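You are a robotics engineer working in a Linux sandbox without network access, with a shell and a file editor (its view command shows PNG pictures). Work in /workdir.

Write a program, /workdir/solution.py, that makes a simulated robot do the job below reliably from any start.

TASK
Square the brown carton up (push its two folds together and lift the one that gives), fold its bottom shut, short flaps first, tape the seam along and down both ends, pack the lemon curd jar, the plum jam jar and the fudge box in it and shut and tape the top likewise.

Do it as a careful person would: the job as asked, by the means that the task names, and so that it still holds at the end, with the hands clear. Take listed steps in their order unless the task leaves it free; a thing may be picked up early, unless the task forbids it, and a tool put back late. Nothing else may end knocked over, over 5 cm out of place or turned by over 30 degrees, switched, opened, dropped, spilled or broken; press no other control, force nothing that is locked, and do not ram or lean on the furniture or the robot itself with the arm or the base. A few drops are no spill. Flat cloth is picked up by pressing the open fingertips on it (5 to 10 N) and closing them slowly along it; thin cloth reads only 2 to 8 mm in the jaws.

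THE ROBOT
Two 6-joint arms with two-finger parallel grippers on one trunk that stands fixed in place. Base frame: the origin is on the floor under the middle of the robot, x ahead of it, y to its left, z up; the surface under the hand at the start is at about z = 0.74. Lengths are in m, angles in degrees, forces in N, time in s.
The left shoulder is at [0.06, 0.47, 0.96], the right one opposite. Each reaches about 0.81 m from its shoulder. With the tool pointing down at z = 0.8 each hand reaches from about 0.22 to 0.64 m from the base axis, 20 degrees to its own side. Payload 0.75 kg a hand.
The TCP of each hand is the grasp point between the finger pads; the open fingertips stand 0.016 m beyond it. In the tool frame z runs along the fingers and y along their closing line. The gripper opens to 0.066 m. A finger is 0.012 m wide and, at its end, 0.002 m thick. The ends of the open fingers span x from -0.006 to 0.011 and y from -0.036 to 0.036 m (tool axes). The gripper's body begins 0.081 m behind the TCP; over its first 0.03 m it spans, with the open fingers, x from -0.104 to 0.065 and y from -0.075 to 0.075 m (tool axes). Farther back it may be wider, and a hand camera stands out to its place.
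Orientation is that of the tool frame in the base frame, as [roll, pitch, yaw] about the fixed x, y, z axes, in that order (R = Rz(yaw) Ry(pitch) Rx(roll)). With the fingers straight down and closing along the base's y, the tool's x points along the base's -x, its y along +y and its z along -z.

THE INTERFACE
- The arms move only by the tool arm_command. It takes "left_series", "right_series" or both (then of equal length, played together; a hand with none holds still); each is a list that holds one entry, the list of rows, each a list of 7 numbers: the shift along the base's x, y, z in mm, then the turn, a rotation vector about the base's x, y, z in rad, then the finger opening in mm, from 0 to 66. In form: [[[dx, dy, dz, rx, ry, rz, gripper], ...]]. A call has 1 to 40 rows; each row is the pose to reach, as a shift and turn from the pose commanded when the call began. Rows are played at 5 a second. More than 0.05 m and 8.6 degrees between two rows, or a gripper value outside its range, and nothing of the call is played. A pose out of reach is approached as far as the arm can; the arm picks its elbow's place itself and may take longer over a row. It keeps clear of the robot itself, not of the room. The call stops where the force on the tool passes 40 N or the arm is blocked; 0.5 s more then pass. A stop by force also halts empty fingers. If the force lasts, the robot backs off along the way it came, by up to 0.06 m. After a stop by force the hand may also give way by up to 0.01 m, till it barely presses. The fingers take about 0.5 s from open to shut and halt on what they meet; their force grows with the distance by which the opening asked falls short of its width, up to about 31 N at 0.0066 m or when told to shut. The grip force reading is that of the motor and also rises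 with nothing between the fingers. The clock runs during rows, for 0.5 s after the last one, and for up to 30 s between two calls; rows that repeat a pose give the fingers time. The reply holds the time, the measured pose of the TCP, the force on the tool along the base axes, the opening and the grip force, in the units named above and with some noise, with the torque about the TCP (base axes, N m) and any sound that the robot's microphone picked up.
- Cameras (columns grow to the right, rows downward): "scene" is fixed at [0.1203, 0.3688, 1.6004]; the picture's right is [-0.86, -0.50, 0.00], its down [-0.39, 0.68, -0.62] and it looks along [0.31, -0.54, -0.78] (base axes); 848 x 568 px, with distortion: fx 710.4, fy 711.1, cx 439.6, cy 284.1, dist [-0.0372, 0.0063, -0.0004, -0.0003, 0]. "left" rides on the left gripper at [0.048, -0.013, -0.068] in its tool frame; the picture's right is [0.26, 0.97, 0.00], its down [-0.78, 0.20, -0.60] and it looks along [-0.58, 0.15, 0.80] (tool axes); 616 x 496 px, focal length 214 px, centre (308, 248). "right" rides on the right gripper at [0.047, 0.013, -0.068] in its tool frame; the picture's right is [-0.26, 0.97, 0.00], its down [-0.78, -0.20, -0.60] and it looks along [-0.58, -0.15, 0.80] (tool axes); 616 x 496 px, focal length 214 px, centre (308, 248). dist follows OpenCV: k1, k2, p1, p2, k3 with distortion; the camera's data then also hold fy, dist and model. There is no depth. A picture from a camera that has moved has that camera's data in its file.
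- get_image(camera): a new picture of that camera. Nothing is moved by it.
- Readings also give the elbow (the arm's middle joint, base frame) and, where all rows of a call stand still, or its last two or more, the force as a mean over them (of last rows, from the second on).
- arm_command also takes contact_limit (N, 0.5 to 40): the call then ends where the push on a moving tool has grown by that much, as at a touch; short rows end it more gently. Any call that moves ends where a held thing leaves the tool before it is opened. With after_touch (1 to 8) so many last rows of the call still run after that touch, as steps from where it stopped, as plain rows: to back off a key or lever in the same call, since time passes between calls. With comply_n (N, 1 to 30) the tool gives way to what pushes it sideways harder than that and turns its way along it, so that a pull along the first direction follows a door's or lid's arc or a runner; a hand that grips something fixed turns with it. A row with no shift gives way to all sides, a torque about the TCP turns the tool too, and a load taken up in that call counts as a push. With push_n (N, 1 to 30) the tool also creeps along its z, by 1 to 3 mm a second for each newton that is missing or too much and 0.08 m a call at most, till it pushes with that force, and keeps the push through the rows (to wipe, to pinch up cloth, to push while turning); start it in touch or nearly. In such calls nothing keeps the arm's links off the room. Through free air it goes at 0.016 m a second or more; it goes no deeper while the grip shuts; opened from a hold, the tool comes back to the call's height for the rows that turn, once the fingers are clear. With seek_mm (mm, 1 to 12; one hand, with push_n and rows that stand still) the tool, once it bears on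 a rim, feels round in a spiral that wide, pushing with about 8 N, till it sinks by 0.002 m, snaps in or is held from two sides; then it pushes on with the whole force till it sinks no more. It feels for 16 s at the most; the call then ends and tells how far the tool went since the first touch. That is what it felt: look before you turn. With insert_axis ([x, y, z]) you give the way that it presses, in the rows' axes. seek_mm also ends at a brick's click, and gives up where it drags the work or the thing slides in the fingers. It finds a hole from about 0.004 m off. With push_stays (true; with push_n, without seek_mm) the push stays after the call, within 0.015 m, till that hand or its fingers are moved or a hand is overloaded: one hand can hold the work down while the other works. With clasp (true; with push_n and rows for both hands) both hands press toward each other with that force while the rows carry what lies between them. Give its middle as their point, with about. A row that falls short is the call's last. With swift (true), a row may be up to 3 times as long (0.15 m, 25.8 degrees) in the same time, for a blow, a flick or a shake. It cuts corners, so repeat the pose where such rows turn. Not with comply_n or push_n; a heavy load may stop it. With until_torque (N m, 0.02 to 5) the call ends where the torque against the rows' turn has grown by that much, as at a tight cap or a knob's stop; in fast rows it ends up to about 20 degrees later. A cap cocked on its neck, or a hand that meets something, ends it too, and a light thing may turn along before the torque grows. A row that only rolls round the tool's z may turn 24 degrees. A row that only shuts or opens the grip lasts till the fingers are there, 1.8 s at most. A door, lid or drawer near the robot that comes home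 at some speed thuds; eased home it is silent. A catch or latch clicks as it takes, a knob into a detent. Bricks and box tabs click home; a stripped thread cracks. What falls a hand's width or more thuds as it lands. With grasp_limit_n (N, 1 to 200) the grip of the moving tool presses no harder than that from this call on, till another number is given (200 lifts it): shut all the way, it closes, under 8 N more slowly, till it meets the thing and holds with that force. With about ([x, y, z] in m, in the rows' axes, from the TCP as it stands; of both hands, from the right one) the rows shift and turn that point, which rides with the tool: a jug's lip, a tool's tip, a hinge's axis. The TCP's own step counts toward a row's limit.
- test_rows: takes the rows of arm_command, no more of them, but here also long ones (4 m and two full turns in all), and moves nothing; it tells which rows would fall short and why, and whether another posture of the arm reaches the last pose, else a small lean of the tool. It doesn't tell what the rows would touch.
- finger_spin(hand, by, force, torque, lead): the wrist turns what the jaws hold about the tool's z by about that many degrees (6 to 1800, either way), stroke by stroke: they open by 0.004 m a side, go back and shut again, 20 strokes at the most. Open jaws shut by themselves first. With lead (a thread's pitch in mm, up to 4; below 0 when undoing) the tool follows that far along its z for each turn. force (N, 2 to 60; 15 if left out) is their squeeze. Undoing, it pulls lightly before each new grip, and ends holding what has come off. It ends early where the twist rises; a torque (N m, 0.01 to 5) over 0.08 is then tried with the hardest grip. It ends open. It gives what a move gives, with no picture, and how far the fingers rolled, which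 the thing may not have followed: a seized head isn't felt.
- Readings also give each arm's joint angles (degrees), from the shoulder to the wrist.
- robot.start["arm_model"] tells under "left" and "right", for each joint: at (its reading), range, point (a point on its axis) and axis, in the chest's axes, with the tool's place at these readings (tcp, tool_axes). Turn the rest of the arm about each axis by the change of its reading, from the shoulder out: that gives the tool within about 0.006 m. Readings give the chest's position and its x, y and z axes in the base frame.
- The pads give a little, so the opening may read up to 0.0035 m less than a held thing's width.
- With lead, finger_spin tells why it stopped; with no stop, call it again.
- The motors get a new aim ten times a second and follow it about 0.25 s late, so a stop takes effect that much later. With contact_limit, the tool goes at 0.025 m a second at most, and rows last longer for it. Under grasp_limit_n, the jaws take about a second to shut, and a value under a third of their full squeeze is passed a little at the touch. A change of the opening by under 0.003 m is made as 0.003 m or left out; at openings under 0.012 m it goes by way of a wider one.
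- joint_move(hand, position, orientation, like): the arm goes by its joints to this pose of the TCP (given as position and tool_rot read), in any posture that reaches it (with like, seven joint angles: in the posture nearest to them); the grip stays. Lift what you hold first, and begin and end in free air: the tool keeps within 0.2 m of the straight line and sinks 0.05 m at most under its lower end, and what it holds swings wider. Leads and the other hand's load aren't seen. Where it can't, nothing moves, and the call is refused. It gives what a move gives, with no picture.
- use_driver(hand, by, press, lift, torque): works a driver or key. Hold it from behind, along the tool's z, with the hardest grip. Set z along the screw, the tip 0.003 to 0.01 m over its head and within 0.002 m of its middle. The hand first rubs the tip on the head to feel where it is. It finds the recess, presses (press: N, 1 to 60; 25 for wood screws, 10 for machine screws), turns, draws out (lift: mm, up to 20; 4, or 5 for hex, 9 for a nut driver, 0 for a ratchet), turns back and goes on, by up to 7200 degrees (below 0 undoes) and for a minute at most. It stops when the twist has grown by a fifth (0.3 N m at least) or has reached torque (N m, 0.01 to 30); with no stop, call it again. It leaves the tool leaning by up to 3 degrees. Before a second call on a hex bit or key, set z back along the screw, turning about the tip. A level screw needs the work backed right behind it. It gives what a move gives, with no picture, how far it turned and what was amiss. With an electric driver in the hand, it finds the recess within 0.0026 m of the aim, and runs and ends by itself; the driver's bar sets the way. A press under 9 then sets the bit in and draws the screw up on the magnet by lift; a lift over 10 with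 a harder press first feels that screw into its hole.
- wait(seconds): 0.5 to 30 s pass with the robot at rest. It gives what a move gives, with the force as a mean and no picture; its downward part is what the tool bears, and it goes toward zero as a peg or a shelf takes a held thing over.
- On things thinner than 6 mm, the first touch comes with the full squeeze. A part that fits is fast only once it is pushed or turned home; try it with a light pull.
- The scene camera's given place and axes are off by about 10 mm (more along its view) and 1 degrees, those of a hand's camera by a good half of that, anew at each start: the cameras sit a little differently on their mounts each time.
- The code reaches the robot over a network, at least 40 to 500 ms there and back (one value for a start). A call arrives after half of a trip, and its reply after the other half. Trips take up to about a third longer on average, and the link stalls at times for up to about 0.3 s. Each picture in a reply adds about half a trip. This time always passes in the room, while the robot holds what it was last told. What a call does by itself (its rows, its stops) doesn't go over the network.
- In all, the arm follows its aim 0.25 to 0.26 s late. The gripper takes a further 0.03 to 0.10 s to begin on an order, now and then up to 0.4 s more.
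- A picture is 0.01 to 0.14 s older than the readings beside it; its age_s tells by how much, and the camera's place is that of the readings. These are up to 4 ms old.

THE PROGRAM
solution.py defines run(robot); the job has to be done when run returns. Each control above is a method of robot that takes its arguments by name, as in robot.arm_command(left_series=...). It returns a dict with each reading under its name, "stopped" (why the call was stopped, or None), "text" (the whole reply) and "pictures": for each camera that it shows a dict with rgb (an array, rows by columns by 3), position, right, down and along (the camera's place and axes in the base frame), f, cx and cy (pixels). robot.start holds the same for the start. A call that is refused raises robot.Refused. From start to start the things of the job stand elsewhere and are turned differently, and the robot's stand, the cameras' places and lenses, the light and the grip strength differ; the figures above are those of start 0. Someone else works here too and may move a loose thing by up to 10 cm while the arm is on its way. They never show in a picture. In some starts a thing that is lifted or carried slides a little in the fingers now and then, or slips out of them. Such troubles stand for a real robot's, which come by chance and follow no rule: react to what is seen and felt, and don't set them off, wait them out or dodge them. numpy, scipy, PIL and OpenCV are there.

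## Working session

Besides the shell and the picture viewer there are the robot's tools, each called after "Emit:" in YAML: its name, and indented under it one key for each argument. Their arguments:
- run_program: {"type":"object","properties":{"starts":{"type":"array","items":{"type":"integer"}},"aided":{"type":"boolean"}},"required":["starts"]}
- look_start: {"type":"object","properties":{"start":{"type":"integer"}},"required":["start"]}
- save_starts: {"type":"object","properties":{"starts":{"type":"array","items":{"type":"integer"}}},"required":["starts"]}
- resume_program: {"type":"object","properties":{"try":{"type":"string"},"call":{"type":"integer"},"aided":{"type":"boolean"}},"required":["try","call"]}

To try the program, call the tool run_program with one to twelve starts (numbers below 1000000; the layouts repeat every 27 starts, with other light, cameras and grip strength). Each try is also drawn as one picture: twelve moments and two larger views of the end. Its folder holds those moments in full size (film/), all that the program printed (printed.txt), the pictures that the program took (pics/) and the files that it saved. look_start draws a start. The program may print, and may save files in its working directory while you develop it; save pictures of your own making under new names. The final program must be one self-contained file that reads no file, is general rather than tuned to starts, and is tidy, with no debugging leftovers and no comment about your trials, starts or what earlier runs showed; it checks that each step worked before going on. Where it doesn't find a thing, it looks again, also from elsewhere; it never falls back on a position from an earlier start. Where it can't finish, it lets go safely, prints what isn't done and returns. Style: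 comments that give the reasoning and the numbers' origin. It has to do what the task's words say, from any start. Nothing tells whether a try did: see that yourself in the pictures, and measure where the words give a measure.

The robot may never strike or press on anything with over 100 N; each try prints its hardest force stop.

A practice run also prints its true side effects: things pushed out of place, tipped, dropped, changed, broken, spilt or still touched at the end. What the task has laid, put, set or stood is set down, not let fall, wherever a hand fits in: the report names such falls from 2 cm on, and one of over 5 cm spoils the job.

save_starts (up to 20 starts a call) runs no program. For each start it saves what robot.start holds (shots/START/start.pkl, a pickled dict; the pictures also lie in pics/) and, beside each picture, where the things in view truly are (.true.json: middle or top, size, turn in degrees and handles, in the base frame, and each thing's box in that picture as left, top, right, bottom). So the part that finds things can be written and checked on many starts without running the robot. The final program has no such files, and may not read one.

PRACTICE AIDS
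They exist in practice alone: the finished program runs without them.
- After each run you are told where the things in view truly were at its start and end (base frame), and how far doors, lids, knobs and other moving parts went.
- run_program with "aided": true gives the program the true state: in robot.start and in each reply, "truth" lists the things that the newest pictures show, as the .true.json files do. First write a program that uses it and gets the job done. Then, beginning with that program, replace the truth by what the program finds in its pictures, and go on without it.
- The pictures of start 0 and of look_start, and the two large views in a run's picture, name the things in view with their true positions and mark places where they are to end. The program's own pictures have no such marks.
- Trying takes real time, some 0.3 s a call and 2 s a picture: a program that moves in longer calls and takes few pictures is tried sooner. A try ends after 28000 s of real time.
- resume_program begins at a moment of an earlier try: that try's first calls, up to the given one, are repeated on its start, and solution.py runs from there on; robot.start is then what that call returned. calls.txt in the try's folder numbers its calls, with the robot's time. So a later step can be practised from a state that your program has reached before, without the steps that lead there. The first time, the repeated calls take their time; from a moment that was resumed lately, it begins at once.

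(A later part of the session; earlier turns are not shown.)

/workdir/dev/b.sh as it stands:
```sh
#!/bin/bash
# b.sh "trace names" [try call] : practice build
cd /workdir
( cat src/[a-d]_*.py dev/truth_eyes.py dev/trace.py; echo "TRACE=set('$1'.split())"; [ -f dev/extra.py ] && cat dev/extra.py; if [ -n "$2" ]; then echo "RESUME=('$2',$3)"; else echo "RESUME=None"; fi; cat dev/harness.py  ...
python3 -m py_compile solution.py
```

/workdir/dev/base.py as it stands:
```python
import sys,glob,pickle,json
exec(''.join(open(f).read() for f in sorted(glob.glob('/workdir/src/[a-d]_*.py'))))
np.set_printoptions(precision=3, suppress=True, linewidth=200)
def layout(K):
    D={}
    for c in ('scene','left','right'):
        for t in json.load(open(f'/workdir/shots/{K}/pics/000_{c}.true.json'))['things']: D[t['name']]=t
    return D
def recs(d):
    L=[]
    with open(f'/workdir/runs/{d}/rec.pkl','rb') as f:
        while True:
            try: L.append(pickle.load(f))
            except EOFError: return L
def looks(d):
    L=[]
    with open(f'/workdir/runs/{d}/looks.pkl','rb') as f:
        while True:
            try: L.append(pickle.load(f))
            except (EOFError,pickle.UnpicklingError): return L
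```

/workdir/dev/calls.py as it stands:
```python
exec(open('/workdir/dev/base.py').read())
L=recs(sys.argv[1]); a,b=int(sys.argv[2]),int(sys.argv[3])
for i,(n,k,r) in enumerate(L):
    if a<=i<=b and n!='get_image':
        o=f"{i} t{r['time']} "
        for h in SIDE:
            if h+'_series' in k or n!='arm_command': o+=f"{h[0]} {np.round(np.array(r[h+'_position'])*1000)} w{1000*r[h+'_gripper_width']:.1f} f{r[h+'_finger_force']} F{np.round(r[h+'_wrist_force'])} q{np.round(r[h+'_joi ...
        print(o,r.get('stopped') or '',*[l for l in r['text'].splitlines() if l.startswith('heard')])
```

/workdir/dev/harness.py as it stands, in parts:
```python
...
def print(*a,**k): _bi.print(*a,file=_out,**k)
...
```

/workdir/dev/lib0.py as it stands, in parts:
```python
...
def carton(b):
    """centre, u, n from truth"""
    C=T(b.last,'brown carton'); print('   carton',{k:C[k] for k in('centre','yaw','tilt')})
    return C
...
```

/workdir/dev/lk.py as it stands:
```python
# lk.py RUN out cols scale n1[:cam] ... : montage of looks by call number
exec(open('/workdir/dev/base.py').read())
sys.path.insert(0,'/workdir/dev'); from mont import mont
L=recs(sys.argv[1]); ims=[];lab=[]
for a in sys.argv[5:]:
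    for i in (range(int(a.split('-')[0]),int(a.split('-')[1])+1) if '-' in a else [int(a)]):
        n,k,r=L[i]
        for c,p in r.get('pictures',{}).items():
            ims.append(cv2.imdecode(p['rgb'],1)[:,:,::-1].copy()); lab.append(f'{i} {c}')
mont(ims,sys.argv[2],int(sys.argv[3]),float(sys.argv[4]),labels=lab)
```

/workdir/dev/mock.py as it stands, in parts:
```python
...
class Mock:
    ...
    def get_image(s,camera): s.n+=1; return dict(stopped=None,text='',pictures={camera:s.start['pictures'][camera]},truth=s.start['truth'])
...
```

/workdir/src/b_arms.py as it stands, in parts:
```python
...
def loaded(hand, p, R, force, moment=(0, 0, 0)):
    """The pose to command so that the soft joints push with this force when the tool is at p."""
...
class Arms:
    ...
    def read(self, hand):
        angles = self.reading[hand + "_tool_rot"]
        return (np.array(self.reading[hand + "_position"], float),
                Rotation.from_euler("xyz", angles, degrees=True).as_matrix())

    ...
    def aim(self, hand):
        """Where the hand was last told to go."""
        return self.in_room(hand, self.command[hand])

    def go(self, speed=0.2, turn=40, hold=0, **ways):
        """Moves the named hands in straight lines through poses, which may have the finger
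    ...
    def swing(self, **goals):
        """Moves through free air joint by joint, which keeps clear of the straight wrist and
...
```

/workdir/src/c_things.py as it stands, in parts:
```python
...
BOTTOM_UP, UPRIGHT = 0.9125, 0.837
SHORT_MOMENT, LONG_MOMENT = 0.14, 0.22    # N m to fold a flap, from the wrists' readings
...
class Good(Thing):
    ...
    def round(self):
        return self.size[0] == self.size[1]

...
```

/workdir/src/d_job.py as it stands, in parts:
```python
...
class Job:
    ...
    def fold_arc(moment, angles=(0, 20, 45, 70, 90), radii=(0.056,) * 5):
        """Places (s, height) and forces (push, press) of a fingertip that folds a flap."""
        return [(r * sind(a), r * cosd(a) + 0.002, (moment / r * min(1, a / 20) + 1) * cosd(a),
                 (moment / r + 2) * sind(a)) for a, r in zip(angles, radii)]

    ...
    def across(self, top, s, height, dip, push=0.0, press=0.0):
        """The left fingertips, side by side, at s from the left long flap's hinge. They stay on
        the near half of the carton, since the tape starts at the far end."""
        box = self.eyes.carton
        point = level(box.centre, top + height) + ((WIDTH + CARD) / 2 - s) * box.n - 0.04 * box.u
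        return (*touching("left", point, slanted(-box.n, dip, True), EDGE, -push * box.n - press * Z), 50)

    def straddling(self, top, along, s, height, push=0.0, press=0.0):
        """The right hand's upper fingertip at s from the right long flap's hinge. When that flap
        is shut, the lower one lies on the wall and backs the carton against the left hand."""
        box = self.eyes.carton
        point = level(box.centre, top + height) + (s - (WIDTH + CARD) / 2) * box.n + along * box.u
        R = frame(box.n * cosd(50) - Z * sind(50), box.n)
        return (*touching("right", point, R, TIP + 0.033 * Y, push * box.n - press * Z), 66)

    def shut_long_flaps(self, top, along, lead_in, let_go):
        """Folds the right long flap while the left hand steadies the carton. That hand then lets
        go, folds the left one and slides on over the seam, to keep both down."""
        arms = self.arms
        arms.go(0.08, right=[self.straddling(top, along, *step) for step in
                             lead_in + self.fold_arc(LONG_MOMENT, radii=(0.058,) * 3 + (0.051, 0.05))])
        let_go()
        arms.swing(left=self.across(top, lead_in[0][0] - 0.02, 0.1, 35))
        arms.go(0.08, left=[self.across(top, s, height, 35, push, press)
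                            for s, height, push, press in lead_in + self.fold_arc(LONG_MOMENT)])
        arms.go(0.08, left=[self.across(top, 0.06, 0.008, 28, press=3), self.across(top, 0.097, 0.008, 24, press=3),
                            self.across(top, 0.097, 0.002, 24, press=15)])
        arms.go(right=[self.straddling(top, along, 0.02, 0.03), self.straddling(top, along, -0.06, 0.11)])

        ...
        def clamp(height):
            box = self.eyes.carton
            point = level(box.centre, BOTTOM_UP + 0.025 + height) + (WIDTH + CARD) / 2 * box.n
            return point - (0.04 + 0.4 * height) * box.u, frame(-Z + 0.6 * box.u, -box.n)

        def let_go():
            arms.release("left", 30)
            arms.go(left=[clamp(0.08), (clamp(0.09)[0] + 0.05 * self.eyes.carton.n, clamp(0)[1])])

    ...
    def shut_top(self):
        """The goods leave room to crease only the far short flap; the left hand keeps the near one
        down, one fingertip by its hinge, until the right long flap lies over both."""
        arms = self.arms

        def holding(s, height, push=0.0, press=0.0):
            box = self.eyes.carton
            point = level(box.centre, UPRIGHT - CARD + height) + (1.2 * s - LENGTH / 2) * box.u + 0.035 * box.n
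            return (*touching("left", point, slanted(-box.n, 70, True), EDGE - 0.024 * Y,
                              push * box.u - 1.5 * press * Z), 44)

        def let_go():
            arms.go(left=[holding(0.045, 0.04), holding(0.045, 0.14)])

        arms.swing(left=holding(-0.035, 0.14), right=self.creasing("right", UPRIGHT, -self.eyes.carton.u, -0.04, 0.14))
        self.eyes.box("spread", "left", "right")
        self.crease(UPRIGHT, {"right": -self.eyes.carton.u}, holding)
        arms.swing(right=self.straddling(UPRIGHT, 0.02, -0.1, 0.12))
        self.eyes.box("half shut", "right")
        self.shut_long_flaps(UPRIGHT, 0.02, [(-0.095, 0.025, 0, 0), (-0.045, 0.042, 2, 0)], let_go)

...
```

Emit:
resume_program:
  try: "065_start11"
  call: 159
  aided: true

```text
start 11: the program ran to its end; ended at 290 s after 33 calls; force stops 1, the hardest at 40 N; side effects: gift carton is still touched; gift carton back bottom is still touched; picture: runs/066_start11/film.png
truly, at the start (base frame, m): brown carton middle [0.494, -0.057, 0.742], turned -88.0 degrees; lemon curd jar middle [0.336, 0.157, 0.772], turned 67.0 degrees; brown carton inside top [0.452, -0.058, 0.818], turned -88.0 degrees; plum jam jar middle [0.69, 0.217, 0.772], turned 40.0 degrees; fudge box middle [0.558, 0.223, 0.757], turned 90.0 degrees; brown carton left bottom flap middle [0.411, -0.029, 0.748], turned to 0.0 degrees (shut 90.0, open 0.0); brown carton front bottom flap middle [0.408, -0.06, 0.742], turned to 0.0 degrees (shut 90.0, open 0.0); brown carton back bottom flap middle [0.413, -0.209, 0.751], turned to 0.0 degrees (shut 90.0, open 0.0); brown carton left wall middle [0.493, -0.027, 0.748], turned to 2.0 degrees (shut 90.0, open 0.0); brown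 carton right bottom flap middle [0.418, -0.239, 0.744], turned to -0.0 degrees (shut 90.0, open 0.0); brown carton back wall middle [0.499, -0.207, 0.751], turned to 178.0 degrees (shut 90.0, open 0.0); brown carton left top flap middle [0.576, -0.024, 0.748], turned to 0.0 degrees (shut 90.0, open 0.0); brown carton right wall middle [0.5, -0.237, 0.744], turned to 2.0 degrees (shut 90.0, open 0.0); brown carton front top flap middle [0.581, -0.054, 0.742], turned to 0.0 degrees (shut 90.0, open 0.0); brown carton back top flap middle [0.586, -0.204, 0.751], turned to 0.0 degrees (shut 90.0, open 0.0)
truly, at the end (base frame, m): brown carton middle [0.385, -0.104, 0.864], turned -9.0 degrees; brown carton inside top [0.397, -0.027, 0.905], turned -9.0 degrees; brown carton front bottom flap middle [0.385, -0.102, 0.95], turned to 0.9 degrees (shut 90.0, open 0.0); brown carton left bottom flap middle [0.332, -0.018, 0.903], turned to 96.7 degrees (shut 90.0, open 0.0); brown carton right bottom flap middle [0.469, -0.037, 0.903], turned to 95.3 degrees (shut 90.0, open 0.0); brown carton back bottom flap middle [0.415, 0.042, 0.947], turned to 9.6 degrees (shut 90.0, open 0.0); brown carton front top flap middle [0.384, -0.104, 0.778], turned to 0.9 degrees (shut 90.0, open 0.0); brown carton left wall middle [0.295, -0.011, 0.863], turned to 87.4 degrees (shut 90.0, open 0.0); brown carton back wall middle [0.416, 0.047, 0.862], turned to 92.6 degrees (shut 90.0, open 0.0); brown carton left top flap middle [0.294, -0.012, 0.78], turned to -1.2 degrees (shut 90.0, open 0.0); brown carton right wall middle [0.506, -0.046, 0.863], turned to 87.4 degrees (shut 90.0, open 0.0); brown carton right top flap middle [0.505, -0.047, 0.78], turned to 1.3 degrees (shut 90.0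, open 0.0); brown carton back top flap middle [0.417, 0.056, 0.777], turned to -16.5 degrees (shut 90.0, open 0.0); red tape gun middle [0.549, -0.487, 0.769], turned -13.0 degrees
truly, parts that move: brown carton left bottom flap turns from 90 (shut) to 0 (open) degrees: 0 at the start, 0 to 167.2 on the way, 96.7 at the end; brown carton front bottom flap turns from 90 (shut) to 0 (open) degrees: 0 at the start, -3.2 to 3.5 on the way, 0.9 at the end; brown carton back bottom flap turns from 90 (shut) to 0 (open) degrees: 0 at the start, 0 to 9.6 on the way, 9.6 at the end; brown carton left wall turns from 90 (shut) to 0 (open) degrees: 2 at the start, 2 to 96.1 on the way, 87.4 at the end; brown carton right bottom flap turns from 90 (shut) to 0 (open) degrees: -0 at the start, -0 to 166.6 on the way, 95.3 at the end; brown carton back wall turns from 90 (shut) to 0 (open) degrees: 178 at the start, 83.9 to 178 on the way, 92.6 at the end; brown carton left top flap turns from 90 (shut) to 0 (open) degrees: 0 at the start, -1.2 to 0 on the way, -1.2 at the end; brown carton right wall turns from 90 (shut) to 0 (open) degrees: 2 at the start, 2 to 96.1 on the way, 87.4 at the end
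<run_path>.Trouble: stopped in row 6 (left hand): the force on the tool passed its limit at 40 N (the readings are from after the stop); the commanded pose is now the measured one
```

```bash
cd /workdir && sed -n '/live from here/,$p' runs/066_start11/out.txt | cut -c1-200 | head -130
```

```text
======== live from here
[159] t=224.1 look ('box', 'bottom up') C[0.325, -0.079, 0.864] y-94 t90 lw=95 
[160] crease:766 l [405  17 915] e[-1 -4  8] F[ 3 -6  7] w66 r [ 391 -170  922] e[-3  5 10] F[2 3 6] w66  C[0.325, -0.074, 0.864] y-93 t90 lbf=98 rbf=90 lw=91 ftf=2 
[161] crease:768 l [406  20 882] e[ 0 -2  7] F[ 1 -1  6] w60 r [ 393 -175  891] e[ 0  1 10] F[2 2 6] w60  C[0.325, -0.074, 0.864] y-93 t90 lbf=135 lw=91 rbf=128 fbf=-3 ftf=2 
[162] crease:770 l [402  18 879] e[-3 -6  3] F[ 0 -3  2] w41 r [ 391 -173  889] e[-2  5  7] F[2 4 3] w41  C[0.322, -0.074, 0.864] y-93 t90 lbf=145 rbf=136 lw=89 fbf=-2 ftf=2 
[164] crease:770 l [401  20 879] e[-4 -7  0] F[ 5 -9  1] w26 r [ 389 -176  888] e[-3  5  4] F[-4 -2  2] w26  C[0.321, -0.071, 0.864] y-94 t90 lbf=154 lw=89 rbf=149 fbf=-3 ftf=2 
[164] crease:770 l [401  20 879] e[-4 -7  0] F[ 5 -9  1] w26 r [ 389 -176  888] e[-3  5  4] F[-4 -2  2] w26  C[0.321, -0.071, 0.864] y-94 t90 lbf=154 lw=89 rbf=149 fbf=-3 ftf=2 
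[165] crease:770 l [404  25 878] e[-1 -5 -1] F[ 4 -8 -1] w19 r [ 392 -179  888] e[0 4 3] F[2 4 3] w20  C[0.323, -0.072, 0.864] y-93 t90 lbf=164 lw=89 rbf=158 fbf=-1 ftf=1 
[167] crease:770 l [403  27 878] e[-3 -4 -2] F[ 2 -4 -2] w16 r [ 393 -180  887] e[1 4 2] F[4 5 2] w13  C[0.323, -0.07, 0.864] y-93 t90 lbf=166 lw=88 rbf=167 fbf=-1 ftf=2 
[167] crease:770 l [403  27 878] e[-3 -4 -2] F[ 2 -4 -2] w16 r [ 393 -180  887] e[1 4 2] F[4 5 2] w13  C[0.323, -0.07, 0.864] y-93 t90 lbf=166 lw=88 rbf=167 fbf=-1 ftf=2 
[168] crease:771 l [404  22 888] e[-2  0  1] F[-5  6  0] w60 r [ 393 -177  890] e[-1  0  0] F[-4 -3 -1] w60  C[0.324, -0.069, 0.864] y-93 t90 lbf=132 rbf=132 lw=88 fbf=-1 ftf=1 
[169] crease:772 l [ 418   89 1023] e[ 5 -4 -6] F[  8 -10   2] w66 r [ 394 -245 1021] e[ 2  2 -8] F[ 0  1 -4] w66  C[0.324, -0.068, 0.864] y-93 t90 lbf=106 rbf=106 lw=87 fbf=-1 ftf=1 
[172] t=243.0 look ('box', 'creased') C[0.324, -0.068, 0.864] y-93 t90 lbf=106 rbf=106 lw=87 fbf=-1 ftf=1 
[173] turn_to_work_place:794 l [ 384  147 1048] e[ 4 -3 -2] F[ 8 -4  1] w66 r [ 325  -71 1020] e[2 0 0] F[ -5 -10  -4] w50  C[0.324, -0.068, 0.864] y-93 t90 fbf=-1 lbf=106 rbf=106 lw=87 ftf=1 
[175] t=247.3 look ('box', 'creased') C[0.324, -0.068, 0.864] y-93 t90 fbf=-1 lbf=106 rbf=106 lw=87 ftf=1 
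[176] turn_to_work_place:797 r [326 -70 940] e[3 1 5] F[1 1 3] w50  C[0.324, -0.068, 0.864] y-93 t90 fbf=-1 lbf=106 rbf=106 lw=87 ftf=1 
[177] turn_to_work_place:798 r [326 -70 939] e[2 1 3] F[ 0 -1  3] w2  C[0.329, -0.068, 0.864] y-93 t90 lbf=105 rbf=105 lw=87 btf=1 
[178] turn_to_work_place:799 r [ 364 -159  938] e[2 2 3] F[0 1 2] w2  C[0.363, -0.16, 0.864] y-24 t90 fbf=2 lbf=105 rbf=105 lw=87 btf=1 
[179] turn_to_work_place:800 r [ 364 -161  938] e[3 0 3] F[0 0 1] w30  C[0.363, -0.162, 0.864] y-23 t90 fbf=1 lbf=105 rbf=105 lw=87 btf=1 
[180] turn_to_work_place:801 r [ 365 -160 1015] e[  3   1 -10] F[ 2  0 -4] w30  C[0.363, -0.162, 0.864] y-23 t90 fbf=1 lbf=105 rbf=105 lw=87 btf=1 
[184] t=266.4 look ('box', 'creased') C[0.363, -0.162, 0.864] y-23 t90 fbf=1 lbf=105 lw=87 rbf=105 btf=1 
[187] shut_long_flaps:823 r [ 342 -143  905] e[ 9 -5 11] F[ -6 -12  13] w65  C[0.402, -0.126, 0.864] y-24 t90 bbf=5 fbf=4 lbf=102 lw=87 rbf=102 ftf=-4 btf=2 
[188] let_go:844 l [419  17 941] e[29 22  3] F[2 9 2] w31  C[0.402, -0.124, 0.864] y-24 t90 bbf=6 lbf=97 fbf=4 lw=89 rbf=96 ftf=-5 btf=1 
[189] let_go:845 l [ 381   51 1023] e[ 5 -3 -5] F[ 6 -9  2] w30  C[0.4, -0.063, 0.861] y-8 t77 bbf=2 fbf=3 lbf=97 rbf=96 lw=87 ftf=1 btf=1 
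[190] shut_long_flaps:826 l [ 416   48 1033] e[ 2 -1  6] F[0 0 2] w50  C[0.401, -0.044, 0.864] y-3 t90 bbf=1 fbf=3 rbf=95 lbf=97 ftf=1 lw=87 btf=2 
[191] shut_long_flaps:827 l [371 -53 963] e[ 0 -9 54] F[-7  6 32] w50  C[0.386, -0.083, 0.864] y-7 t90 lbf=97 rbf=95 bbf=8 lw=87 ftf=5 btf=-4 
[192] TROUBLE in ['shut_long_flaps', 'shut_bottom', 'work'] 829 stopped in row 6 (left hand): the force on the tool passed its limit at 40 N (the readings are from after the stop); the commanded pose 
[192] shut_long_flaps:829 l [382 -72 981] e[0 0 0] F[-1  2  4] w50  C[0.385, -0.104, 0.864] y-9 t91 lbf=97 rbf=95 bbf=10 lw=87 ltf=-1 rtf=1 btf=-16 
Traceback (most recent call last):
  File "solution.py", line 1252, in run
    try: _run(REC)
         ~~~~^^^^^
  File "solution.py", line 1085, in run
    Job(robot).work()
    ~~~~~~~~~~~~~~~^^
  File "solution.py", line 1069, in work
    self.shut_bottom()
    ~~~~~~~~~~~~~~~~^^
  File "solution.py", line 851, in shut_bottom
    self.shut_long_flaps(BOTTOM_UP, -0.04, [(-0.03, 0.06, 0, 0)], let_go)
    ~~~~~~~~~~~~~~~~~~~~^^^^^^^^^^^^^^^^^^^^^^^^^^^^^^^^^^^^^^^^^^^^^^^^^
  File "solution.py", line 829, in shut_long_flaps
    arms.go(0.08, left=[self.across(top, 0.06, 0.008, 28, press=3), self.across(top, 0.097, 0.008, 24, press=3),
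    ~~~~~~~^^^^^^^^^^^^^^^^^^^^^^^^^^^^^^^^^^^^^^^^^^^^^^^^^^^^^^^^^^^^^^^^^^^^^^^^^^^^^^^^^^^^^^^^^^^^^^^^^^^^^
  File "solution.py", line 235, in go
    self.play({hand: way[first:first + 40] for hand, way in rows.items()})
    ~~~~~~~~~^^^^^^^^^^^^^^^^^^^^^^^^^^^^^^^^^^^^^^^^^^^^^^^^^^^^^^^^^^^^^
  File "solution.py", line 1182, in _traced
    try: _play(s,rows,**kw)
         ~~~~~^^^^^^^^^^^^^
  File "solution.py", line 257, in play
    raise Trouble(stop or "a pose was out of reach")
<run_path>.Trouble: stopped in row 6 (left hand): the force on the tool passed its limit at 40 N (the readings are from after the stop); the commanded pose is now the measured one
```

```bash
cd /workdir && grep -n "def longs" -A34 runs/053_start11/solution.py | tail -36; python3 dev/lk.py 066_start11 /tmp/a.png 3 0.62 182-184;  python3 dev/calls.py 066_start11 181 189 | cut -c1-250; ls runs/066_start11/film
```

```text
324:def longs(b,top=0.9125):
325-    c,u=tube(b); print('tube',c,u); u=u*np.sign(u[0]); n=np.cross(Z,u); c[2]=top
326-    def pt(s,hh,el,x,g=50,F=0,Fz=0):
327-        d=-n; H=c-0.0767*d; e=np.radians(el)
328-        z=d*np.cos(e)-Z*np.sin(e); X=d*np.sin(e)+Z*np.cos(e); R=np.column_stack([X,np.cross(z,X),z])
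329-        return loaded('left',H+s*d+hh*Z+x*u-R@[-0.006,0,0.016],R,F*d-Fz*Z)+(g,)
330-    def rt(s,hh,x,F=0,Fz=0,el=50):
331-        d=n; H=c-0.0767*d; e=np.radians(el); R=frame(d*np.cos(e)-Z*np.sin(e),d)
332-        return loaded('right',H+s*d+hh*Z+x*u-R@[0.0025,0.033,0.016],R,F*d-Fz*Z)+(66,)
333-    def arc(rs):
334-        L=[(-0.025,0.06,0,0)]
335-        for a,r in zip((0,20,45,70,90),rs):
336-            a=np.radians(a); M=0.22*min(1,a/0.3)
337-            L.append((r*np.sin(a),r*np.cos(a)+0.002,(M/r+1)*np.cos(a),(M/r+2)*np.sin(a)))
338-        return L
339-    x=-0.04
340-    b.go(right=(None,None,30),hold=1); p,R=b.cmd['right']
341-    b.go(right=[(p+0.085*Z,R),(p+0.10*Z-0.05*n,R)]); 
342-    p=c+0.0767*n+x*u+0.025*Z; R=frame(-Z+0.6*u,-n); b.grip.update(left=40,right=66)
343-    print(ik('left',p+0.08*Z-0.03*u,R,False),qnow(b,'left'))
344-    jgo(b,left=ik('left',p+0.08*Z-0.03*u,R,False),right=ik('right',*rt(-0.05,0.08,x)[:2],False)); brief(b,'over')
345-    b.go(left=(p,R,40),v=0.1); b.go(left=(p,R,0),hold=1); brief(b,'clamp')
346-    b.go(right=[rt(s,hh,x,F,Fz) for s,hh,F,Fz in arc((0.058,0.058,0.058,0.051,0.05))],v=0.08); brief(b,'right flap')
347-    b.pic('scene')
348-    b.go(left=(None,None,30),hold=1); p,R=b.cmd['left']
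349-    b.go(left=[(p+0.08*Z-0.03*u,R),(p+0.09*Z+0.05*n-0.03*u,R)]); 
350-    b.grip['left']=50
351-    jgo(b,left=ik('left',*pt(-0.05,0.08,35,x)[:2],False)); brief(b,'let go')
352-    b.go(left=[pt(s,hh,35,x,50,F,Fz) for s,hh,F,Fz in arc((0.058,)*5)],v=0.08); brief(b,'left flap')
353-    b.pic('scene'); b.pic('left')
354-    b.go(left=[pt(0.06,0.008,28,x,Fz=3),pt(0.097,0.008,24,x,Fz=3)],v=0.08); brief(b,'across')
355-    b.go(left=pt(0.097,0.002,24,x,Fz=8),v=0.08); brief(b,'press')
356-    b.go(right=[rt(0.02,0.03,x),rt(-0.06,0.11,x)]); brief(b,'off')
357-    b.pic('scene'); b.pic('left'); b.pic('right'); b.take(b.r.wait(seconds=0.5))
358-    return pt
181 t266.4 l [ 356.   11. 1023.] w49.9 f0.0 F[-4.  8. -1.] q[  64   23    0   70  -20   66 -136] r [ 286. -228. 1018.] w66.0 f0.1 F[5. 2. 2.] q[ 37 -26   0 132  28  40  45]  
185 t268.5 l [390.  -6. 940.] w49.9 f0.0 F[-2.  4.  2.] q[  62   32    0   71  -23   57 -132]  
186 t269.9 l [390.  -7. 939.] w2.4 f33.5 F[-2.  2.  1.] q[  62   32    0   71  -23   56 -132]  
187 t273.2 r [ 342. -143.  906.] w65.1 f0.0 F[ -6. -12.  13.] q[ 42   5   0 126  50  19  23]  
188 t274.6 l [419.  17. 938.] w31.0 f3.5 F[2. 9. 2.] q[  58   32    0   71  -24   57 -132]  
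189 t276.2 l [ 381.   51. 1020.] w29.9 f0.5 F[ 6. -9.  2.] q[  59   19    0   76  -21   64 -138]  
00_194s.png
01_204s.png
02_216s.png
03_224s.png
04_237s.png
05_243s.png
06_243s.png
07_248s.png
08_266s.png
09_267s.png
10_284s.png
11_290s.png
```

View /tmp/a.png

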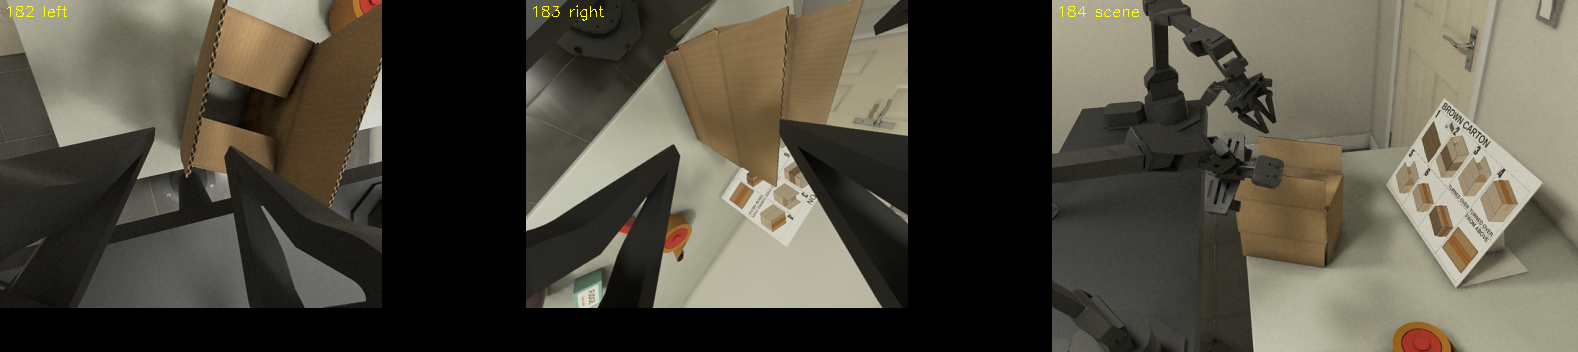

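```bash
cd /workdir && cat > dev/extra.py <<'EOF'
def _exp(self, top, along, lead_in, let_go):
    arms=self.arms
    for step in lead_in + self.fold_arc(LONG_MOMENT, (0,10,20,32,45,70,90), radii=(0.058,) * 5 + (0.051, 0.05)):
        arms.go(0.08, right=self.straddling(top, along, *step)); print('   ',np.round(step,3),np.round(arms.read('left')[0]*1000)); REC.get_image(camera='right')
    raise SystemExit
_exp.__name__='shut_long_flaps'
Job.shut_long_flaps=_exp
EOF
bash dev/b.sh "_exp" 066_start11 186
```

```text
(no output)
```

Emit:
resume_program:
  try: "066_start11"
  call: 186
  aided: true

```text
start 11: the program ran to its end; ended at 282 s after 16 calls; force stops 0; side effects: gift carton back bottom is still touched; gift carton front bottom is still touched; picture: runs/067_start11/film.png
truly, at the start (base frame, m): brown carton middle [0.494, -0.057, 0.742], turned -88.0 degrees; lemon curd jar middle [0.336, 0.157, 0.772], turned 67.0 degrees; brown carton inside top [0.452, -0.058, 0.818], turned -88.0 degrees; plum jam jar middle [0.69, 0.217, 0.772], turned 40.0 degrees; fudge box middle [0.558, 0.223, 0.757], turned 90.0 degrees; brown carton left bottom flap middle [0.411, -0.029, 0.748], turned to 0.0 degrees (shut 90.0, open 0.0); brown carton front bottom flap middle [0.408, -0.06, 0.742], turned to 0.0 degrees (shut 90.0, open 0.0); brown carton back bottom flap middle [0.413, -0.209, 0.751], turned to 0.0 degrees (shut 90.0, open 0.0); brown carton left wall middle [0.493, -0.027, 0.748], turned to 2.0 degrees (shut 90.0, open 0.0); brown carton right bottom flap middle [0.418, -0.239, 0.744], turned to -0.0 degrees (shut 90.0, open 0.0); brown carton back wall middle [0.499, -0.207, 0.751], turned to 178.0 degrees (shut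 90.0, open 0.0); brown carton left top flap middle [0.576, -0.024, 0.748], turned to 0.0 degrees (shut 90.0, open 0.0); brown carton right wall middle [0.5, -0.237, 0.744], turned to 2.0 degrees (shut 90.0, open 0.0); brown carton front top flap middle [0.581, -0.054, 0.742], turned to 0.0 degrees (shut 90.0, open 0.0); brown carton back top flap middle [0.586, -0.204, 0.751], turned to 0.0 degrees (shut 90.0, open 0.0)
truly, at the end (base frame, m): brown carton middle [0.376, -0.155, 0.864], turned -22.0 degrees; brown carton inside top [0.405, -0.084, 0.906], turned -22.0 degrees; brown carton back bottom flap middle [0.438, -0.016, 0.95], turned to 1.6 degrees (shut 90.0, open 0.0); brown carton front bottom flap middle [0.39, -0.12, 0.912], turned to 90.5 degrees (shut 90.0, open 0.0); brown carton left bottom flap middle [0.343, -0.06, 0.903], turned to 97.3 degrees (shut 90.0, open 0.0); brown carton back wall middle [0.439, -0.015, 0.864], turned to 92.0 degrees (shut 90.0, open 0.0); brown carton left wall middle [0.309, -0.044, 0.864], turned to 88.0 degrees (shut 90.0, open 0.0); brown carton front top flap middle [0.377, -0.152, 0.778], turned to 4.6 degrees (shut 90.0, open 0.0); brown carton right bottom flap middle [0.471, -0.11, 0.904], turned to 95.8 degrees (shut 90.0, open 0.0); brown carton left top flap middle [0.309, -0.044, 0.781], turned to 0.0 degrees (shut 90.0, open 0.0); brown carton back top flap middle [0.439, -0.015, 0.778], turned to 0.0 degrees (shut 90.0, open 0.0); brown carton right wall middle [0.506, -0.126, 0.864], turned to 88.0 degrees (shut 90.0, open 0.0); brown carton right top flap middle [0.506, -0.126, 0.782], turned to -0.0 degrees (shut 90.0, open 0.0); carton leaflet middle [0.812, -0.106, 0.873], turned -85.0 degrees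; red tape gun middle [0.549, -0.487, 0.769], turned -13.0 degrees
truly, parts that move: brown carton left bottom flap turns from 90 (shut) to 0 (open) degrees: 0 at the start, 0 to 167.2 on the way, 97.3 at the end; brown carton front bottom flap turns from 90 (shut) to 0 (open) degrees: 0 at the start, -3.2 to 90.5 on the way, 90.5 at the end; brown carton back bottom flap turns from 90 (shut) to 0 (open) degrees: 0 at the start, 0 to 2.5 on the way, 1.6 at the end; brown carton left wall turns from 90 (shut) to 0 (open) degrees: 2 at the start, 2 to 95.2 on the way, 88 at the end; brown carton right bottom flap turns from 90 (shut) to 0 (open) degrees: -0 at the start, -0 to 166.6 on the way, 95.8 at the end; brown carton back wall turns from 90 (shut) to 0 (open) degrees: 178 at the start, 84.8 to 178 on the way, 92 at the end; brown carton left top flap turns from 90 (shut) to 0 (open) degrees: 0 at the start, 0 to 0 on the way, 0 at the end; brown carton right wall turns from 90 (shut) to 0 (open) degrees: 2 at the start, 2 to 95.2 on the way, 88 at the end
```

```bash
cd /workdir && sed -n '/live from here/,$p' runs/067_start11/out.txt | cut -c1-200 | head -130; python3 dev/lk.py 067_start11 /tmp/a.png 4 0.62 187-202
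```

```text
======== live from here
[187] _exp:1204 r [ 308 -207  969] e[2 1 6] F[1 0 3] w66  C[0.364, -0.161, 0.864] y-23 t90 fbf=1 lbf=103 lw=87 rbf=103 btf=1 
    [-0.03  0.06  0.    0.  ] [390.  -7. 939.]
[189] _exp:1204 r [ 317 -181  964] e[-1 -2  0] F[-5 -5  0] w66  C[0.365, -0.161, 0.864] y-23 t90 fbf=2 lbf=99 lw=87 rbf=99 btf=1 
    [0.   0.06 1.   0.  ] [390.  -7. 939.]
[191] _exp:1204 r [ 322 -173  963] e[ 0 -3  0] F[-6 -7  1] w66  C[0.367, -0.158, 0.864] y-23 t90 bbf=1 fbf=8 lbf=97 lw=87 rbf=96 btf=3 
    [0.01  0.059 2.853 1.006] [394.  -4. 939.]
[193] _exp:1204 r [ 325 -164  958] e[ 1 -5 -1] F[-4 -8  1] w66  C[0.373, -0.154, 0.866] y-23 t91 bbf=2 fbf=12 lbf=97 lw=87 rbf=96 btf=3 
    [0.02  0.057 4.504 1.981] [399.   0. 939.]
[195] _exp:1204 r [ 331 -157  952] e[ 3 -7  1] F[-6 -9  3] w66  C[0.377, -0.15, 0.864] y-23 t90 bbf=2 fbf=19 lbf=97 lw=87 rbf=96 btf=4 
    [0.031 0.051 4.065 3.07 ] [403.   3. 939.]
[197] _exp:1204 r [ 335 -147  944] e[ 4 -5  4] F[-6 -9  6] w66  C[0.378, -0.149, 0.864] y-23 t90 bbf=2 fbf=33 lbf=97 lw=87 rbf=96 btf=5 
    [0.041 0.043 3.389 4.096] [404.   4. 939.]
[199] _exp:1204 r [ 340 -137  925] e[ 7  1 12] F[ 0 -2  9] w66  C[0.376, -0.153, 0.864] y-22 t90 bbf=2 fbf=67 lbf=97 lw=88 rbf=96 ftf=3 btf=1 
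    [0.048 0.019 1.817 5.933] [400.   1. 939.]
[201] _exp:1204 r [ 342 -135  907] e[ 8  3 13] F[3 1 8] w66  C[0.376, -0.155, 0.864] y-22 t90 bbf=2 fbf=90 lbf=97 lw=88 ftf=5 rbf=96 
    [0.05  0.002 0.    6.4  ] [399.  -1. 939.]
```

View /tmp/a.png

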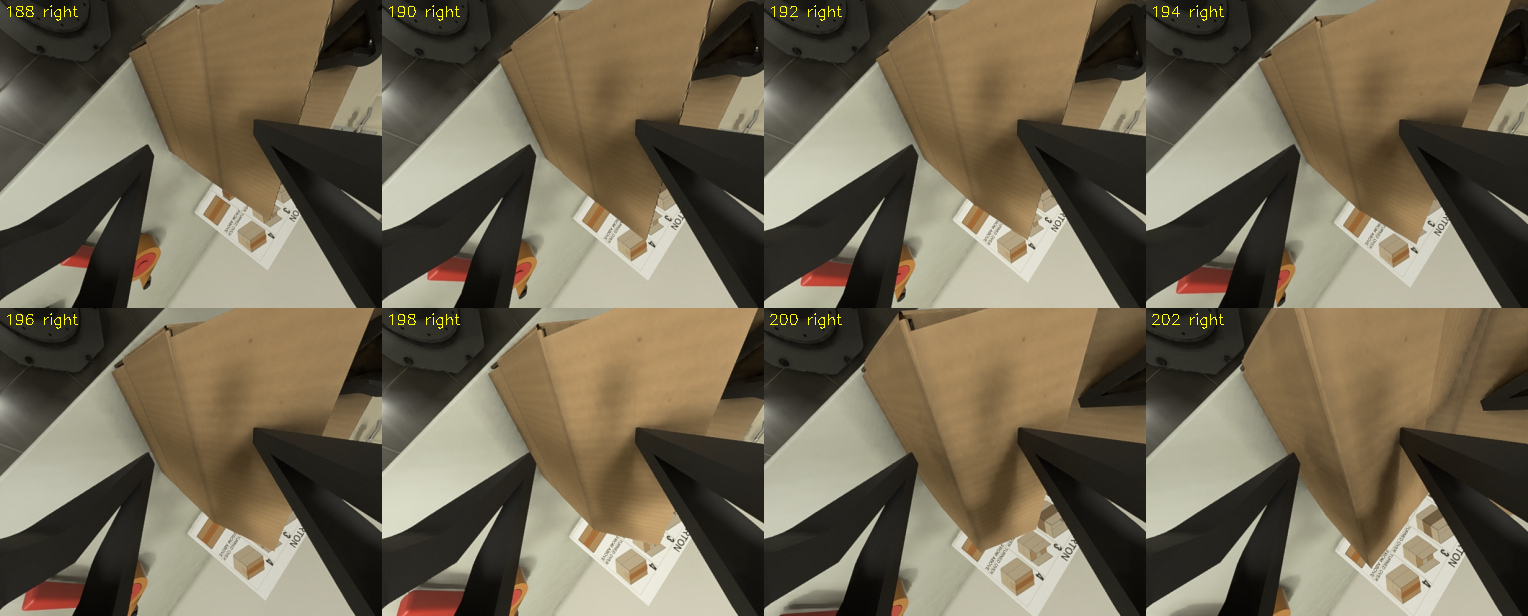

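```bash
cd /workdir && rm dev/extra.py && python3 - <<'EOF'
s=open('src/d_job.py').read()
a=s.index('    def shut_long_flaps(self'); b=s.index('        arms.go(0.08, left=[self.across(top, 0.06, 0.008')
new='''    def shut_long_flaps(self, top, along, lead_in, steady, let_go):
        """Folds the right long flap while the left hand steadies the carton. That hand then lets
        go, folds the left one and slides on over the seam, to keep both down.

        The steadying hand always pushes back as hard as the folding one pushes: where the
        carton gives way, the fingertip comes down too near the hinge to fold the flap.
        """
        arms = self.arms
        way = lead_in + self.fold_arc(LONG_MOMENT, radii=(0.058, 0.059, 0.061, 0.055, 0.05))
        arms.go(0.06, right=[self.straddling(top, along, *step) for step in way],
                left=[steady(step[2]) for step in way])
        let_go()
        arms.swing(left=self.across(top, lead_in[0][0] - 0.02, 0.1, 35))
        way = lead_in + self.fold_arc(LONG_MOMENT, radii=(0.058, 0.059, 0.061, 0.061, 0.058))
        arms.go(0.06, left=[self.across(top, s, height, 35, push, press) for s, height, push, press in way],
                right=[self.straddling(top, along, 0.05, 0.002, step[2], 7) for step in way])
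'''
s=s[:a]+new+s[b:]
s=s.replace('''[(-0.03, 0.06, 0, 0)], let_go)''','''[(-0.03, 0.06, 0, 0)],
                             lambda push: loaded("left", *clamp(0), -push * self.eyes.carton.n), let_go)''')
s=s.replace('''        self.shut_long_flaps(UPRIGHT, 0.02, [(-0.095, 0.025, 0, 0), (-0.045, 0.042, 2, 0)], let_go)''','''        held = arms.aim("left")
        self.shut_long_flaps(UPRIGHT, 0.02, [(-0.095, 0.025, 0, 0), (-0.045, 0.042, 2, 0)],
                             lambda push: held, let_go)''')
open('src/d_job.py','w').write(s)
EOF
bash dev/b.sh "$(cat dev/tr)" 066_start11 186
```

```text
(no output)
```

Emit:
resume_program:
  try: "066_start11"
  call: 186
  aided: true

```text
start 11: the program ran to its end; ended at 440 s after 96 calls; force stops 1, the hardest at 45 N; side effects: gift carton front bottom is still touched; picture: runs/068_start11/film.png
truly, at the start (base frame, m): brown carton middle [0.494, -0.057, 0.742], turned -88.0 degrees; lemon curd jar middle [0.336, 0.157, 0.772], turned 67.0 degrees; brown carton inside top [0.452, -0.058, 0.818], turned -88.0 degrees; plum jam jar middle [0.69, 0.217, 0.772], turned 40.0 degrees; fudge box middle [0.558, 0.223, 0.757], turned 90.0 degrees; brown carton left bottom flap middle [0.411, -0.029, 0.748], turned to 0.0 degrees (shut 90.0, open 0.0); brown carton front bottom flap middle [0.408, -0.06, 0.742], turned to 0.0 degrees (shut 90.0, open 0.0); brown carton back bottom flap middle [0.413, -0.209, 0.751], turned to 0.0 degrees (shut 90.0, open 0.0); brown carton left wall middle [0.493, -0.027, 0.748], turned to 2.0 degrees (shut 90.0, open 0.0); brown carton right bottom flap middle [0.418, -0.239, 0.744], turned to -0.0 degrees (shut 90.0, open 0.0); brown carton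 back wall middle [0.499, -0.207, 0.751], turned to 178.0 degrees (shut 90.0, open 0.0); brown carton left top flap middle [0.576, -0.024, 0.748], turned to 0.0 degrees (shut 90.0, open 0.0); brown carton right wall middle [0.5, -0.237, 0.744], turned to 2.0 degrees (shut 90.0, open 0.0); brown carton front top flap middle [0.581, -0.054, 0.742], turned to 0.0 degrees (shut 90.0, open 0.0); brown carton back top flap middle [0.586, -0.204, 0.751], turned to 0.0 degrees (shut 90.0, open 0.0)
truly, at the end (base frame, m): brown carton middle [0.334, -0.164, 0.863], turned -21.0 degrees; lemon curd jar middle [0.361, -0.794, 0.772], turned -104.0 degrees; brown carton inside top [0.361, -0.096, 0.912], turned -21.0 degrees; plum jam jar middle [0.363, -0.685, 0.772], turned -74.0 degrees; fudge box middle [0.47, -0.683, 0.757], turned -58.0 degrees; brown carton front bottom flap middle [0.347, -0.133, 0.914], turned to 90.4 degrees (shut 90.0, open 0.0); brown carton back wall middle [0.396, -0.024, 0.877], turned to 92.6 degrees (shut 90.0, open 0.0); brown carton left bottom flap middle [0.299, -0.074, 0.91], turned to 96.5 degrees (shut 90.0, open 0.0); brown carton back top flap middle [0.399, -0.015, 0.791], turned to -1.4 degrees (shut 90.0, open 0.0); brown carton right bottom flap middle [0.429, -0.121, 0.911], turned to 94.9 degrees (shut 90.0, open 0.0); brown carton back bottom flap middle [0.381, -0.063, 0.921], turned to 90.3 degrees (shut 90.0, open 0.0); brown carton front top flap middle [0.338, -0.154, 0.777], turned to 4.4 degrees (shut 90.0, open 0.0); brown carton left wall middle [0.266, -0.055, 0.87], turned to 87.4 degrees (shut 90.0, open 0.0); brown carton right wall middle [0.465, -0.133, 0.87], turned to 87.4 degrees (shut 90.0, open 0.0); brown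 carton left top flap middle [0.269, -0.048, 0.788], turned to 0.4 degrees (shut 90.0, open 0.0); brown carton right top flap middle [0.468, -0.126, 0.788], turned to 0.0 degrees (shut 90.0, open 0.0)
truly, parts that move: brown carton left bottom flap turns from 90 (shut) to 0 (open) degrees: 0 at the start, 0 to 103.3 on the way, 96.5 at the end; brown carton front bottom flap turns from 90 (shut) to 0 (open) degrees: 0 at the start, 0 to 90.7 on the way, 90.4 at the end; brown carton back bottom flap turns from 90 (shut) to 0 (open) degrees: 0 at the start, 0 to 90.5 on the way, 90.3 at the end; brown carton left wall turns from 90 (shut) to 0 (open) degrees: 2 at the start, 2 to 87.4 on the way, 87.4 at the end; brown carton right bottom flap turns from 90 (shut) to 0 (open) degrees: -0 at the start, -0 to 103.5 on the way, 94.9 at the end; brown carton back wall turns from 90 (shut) to 0 (open) degrees: 178 at the start, 92.6 to 178 on the way, 92.6 at the end; brown carton left top flap turns from 90 (shut) to 0 (open) degrees: 0 at the start, 0 to 0.4 on the way, 0.4 at the end; brown carton right wall turns from 90 (shut) to 0 (open) degrees: 2 at the start, 2 to 87.4 on the way, 87.4 at the end
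<run_path>.Trouble: stopped in row 15 (right hand): the force on the tool passed its limit at 45 N (the readings are from after the stop); the commanded pose is now the measured one
```

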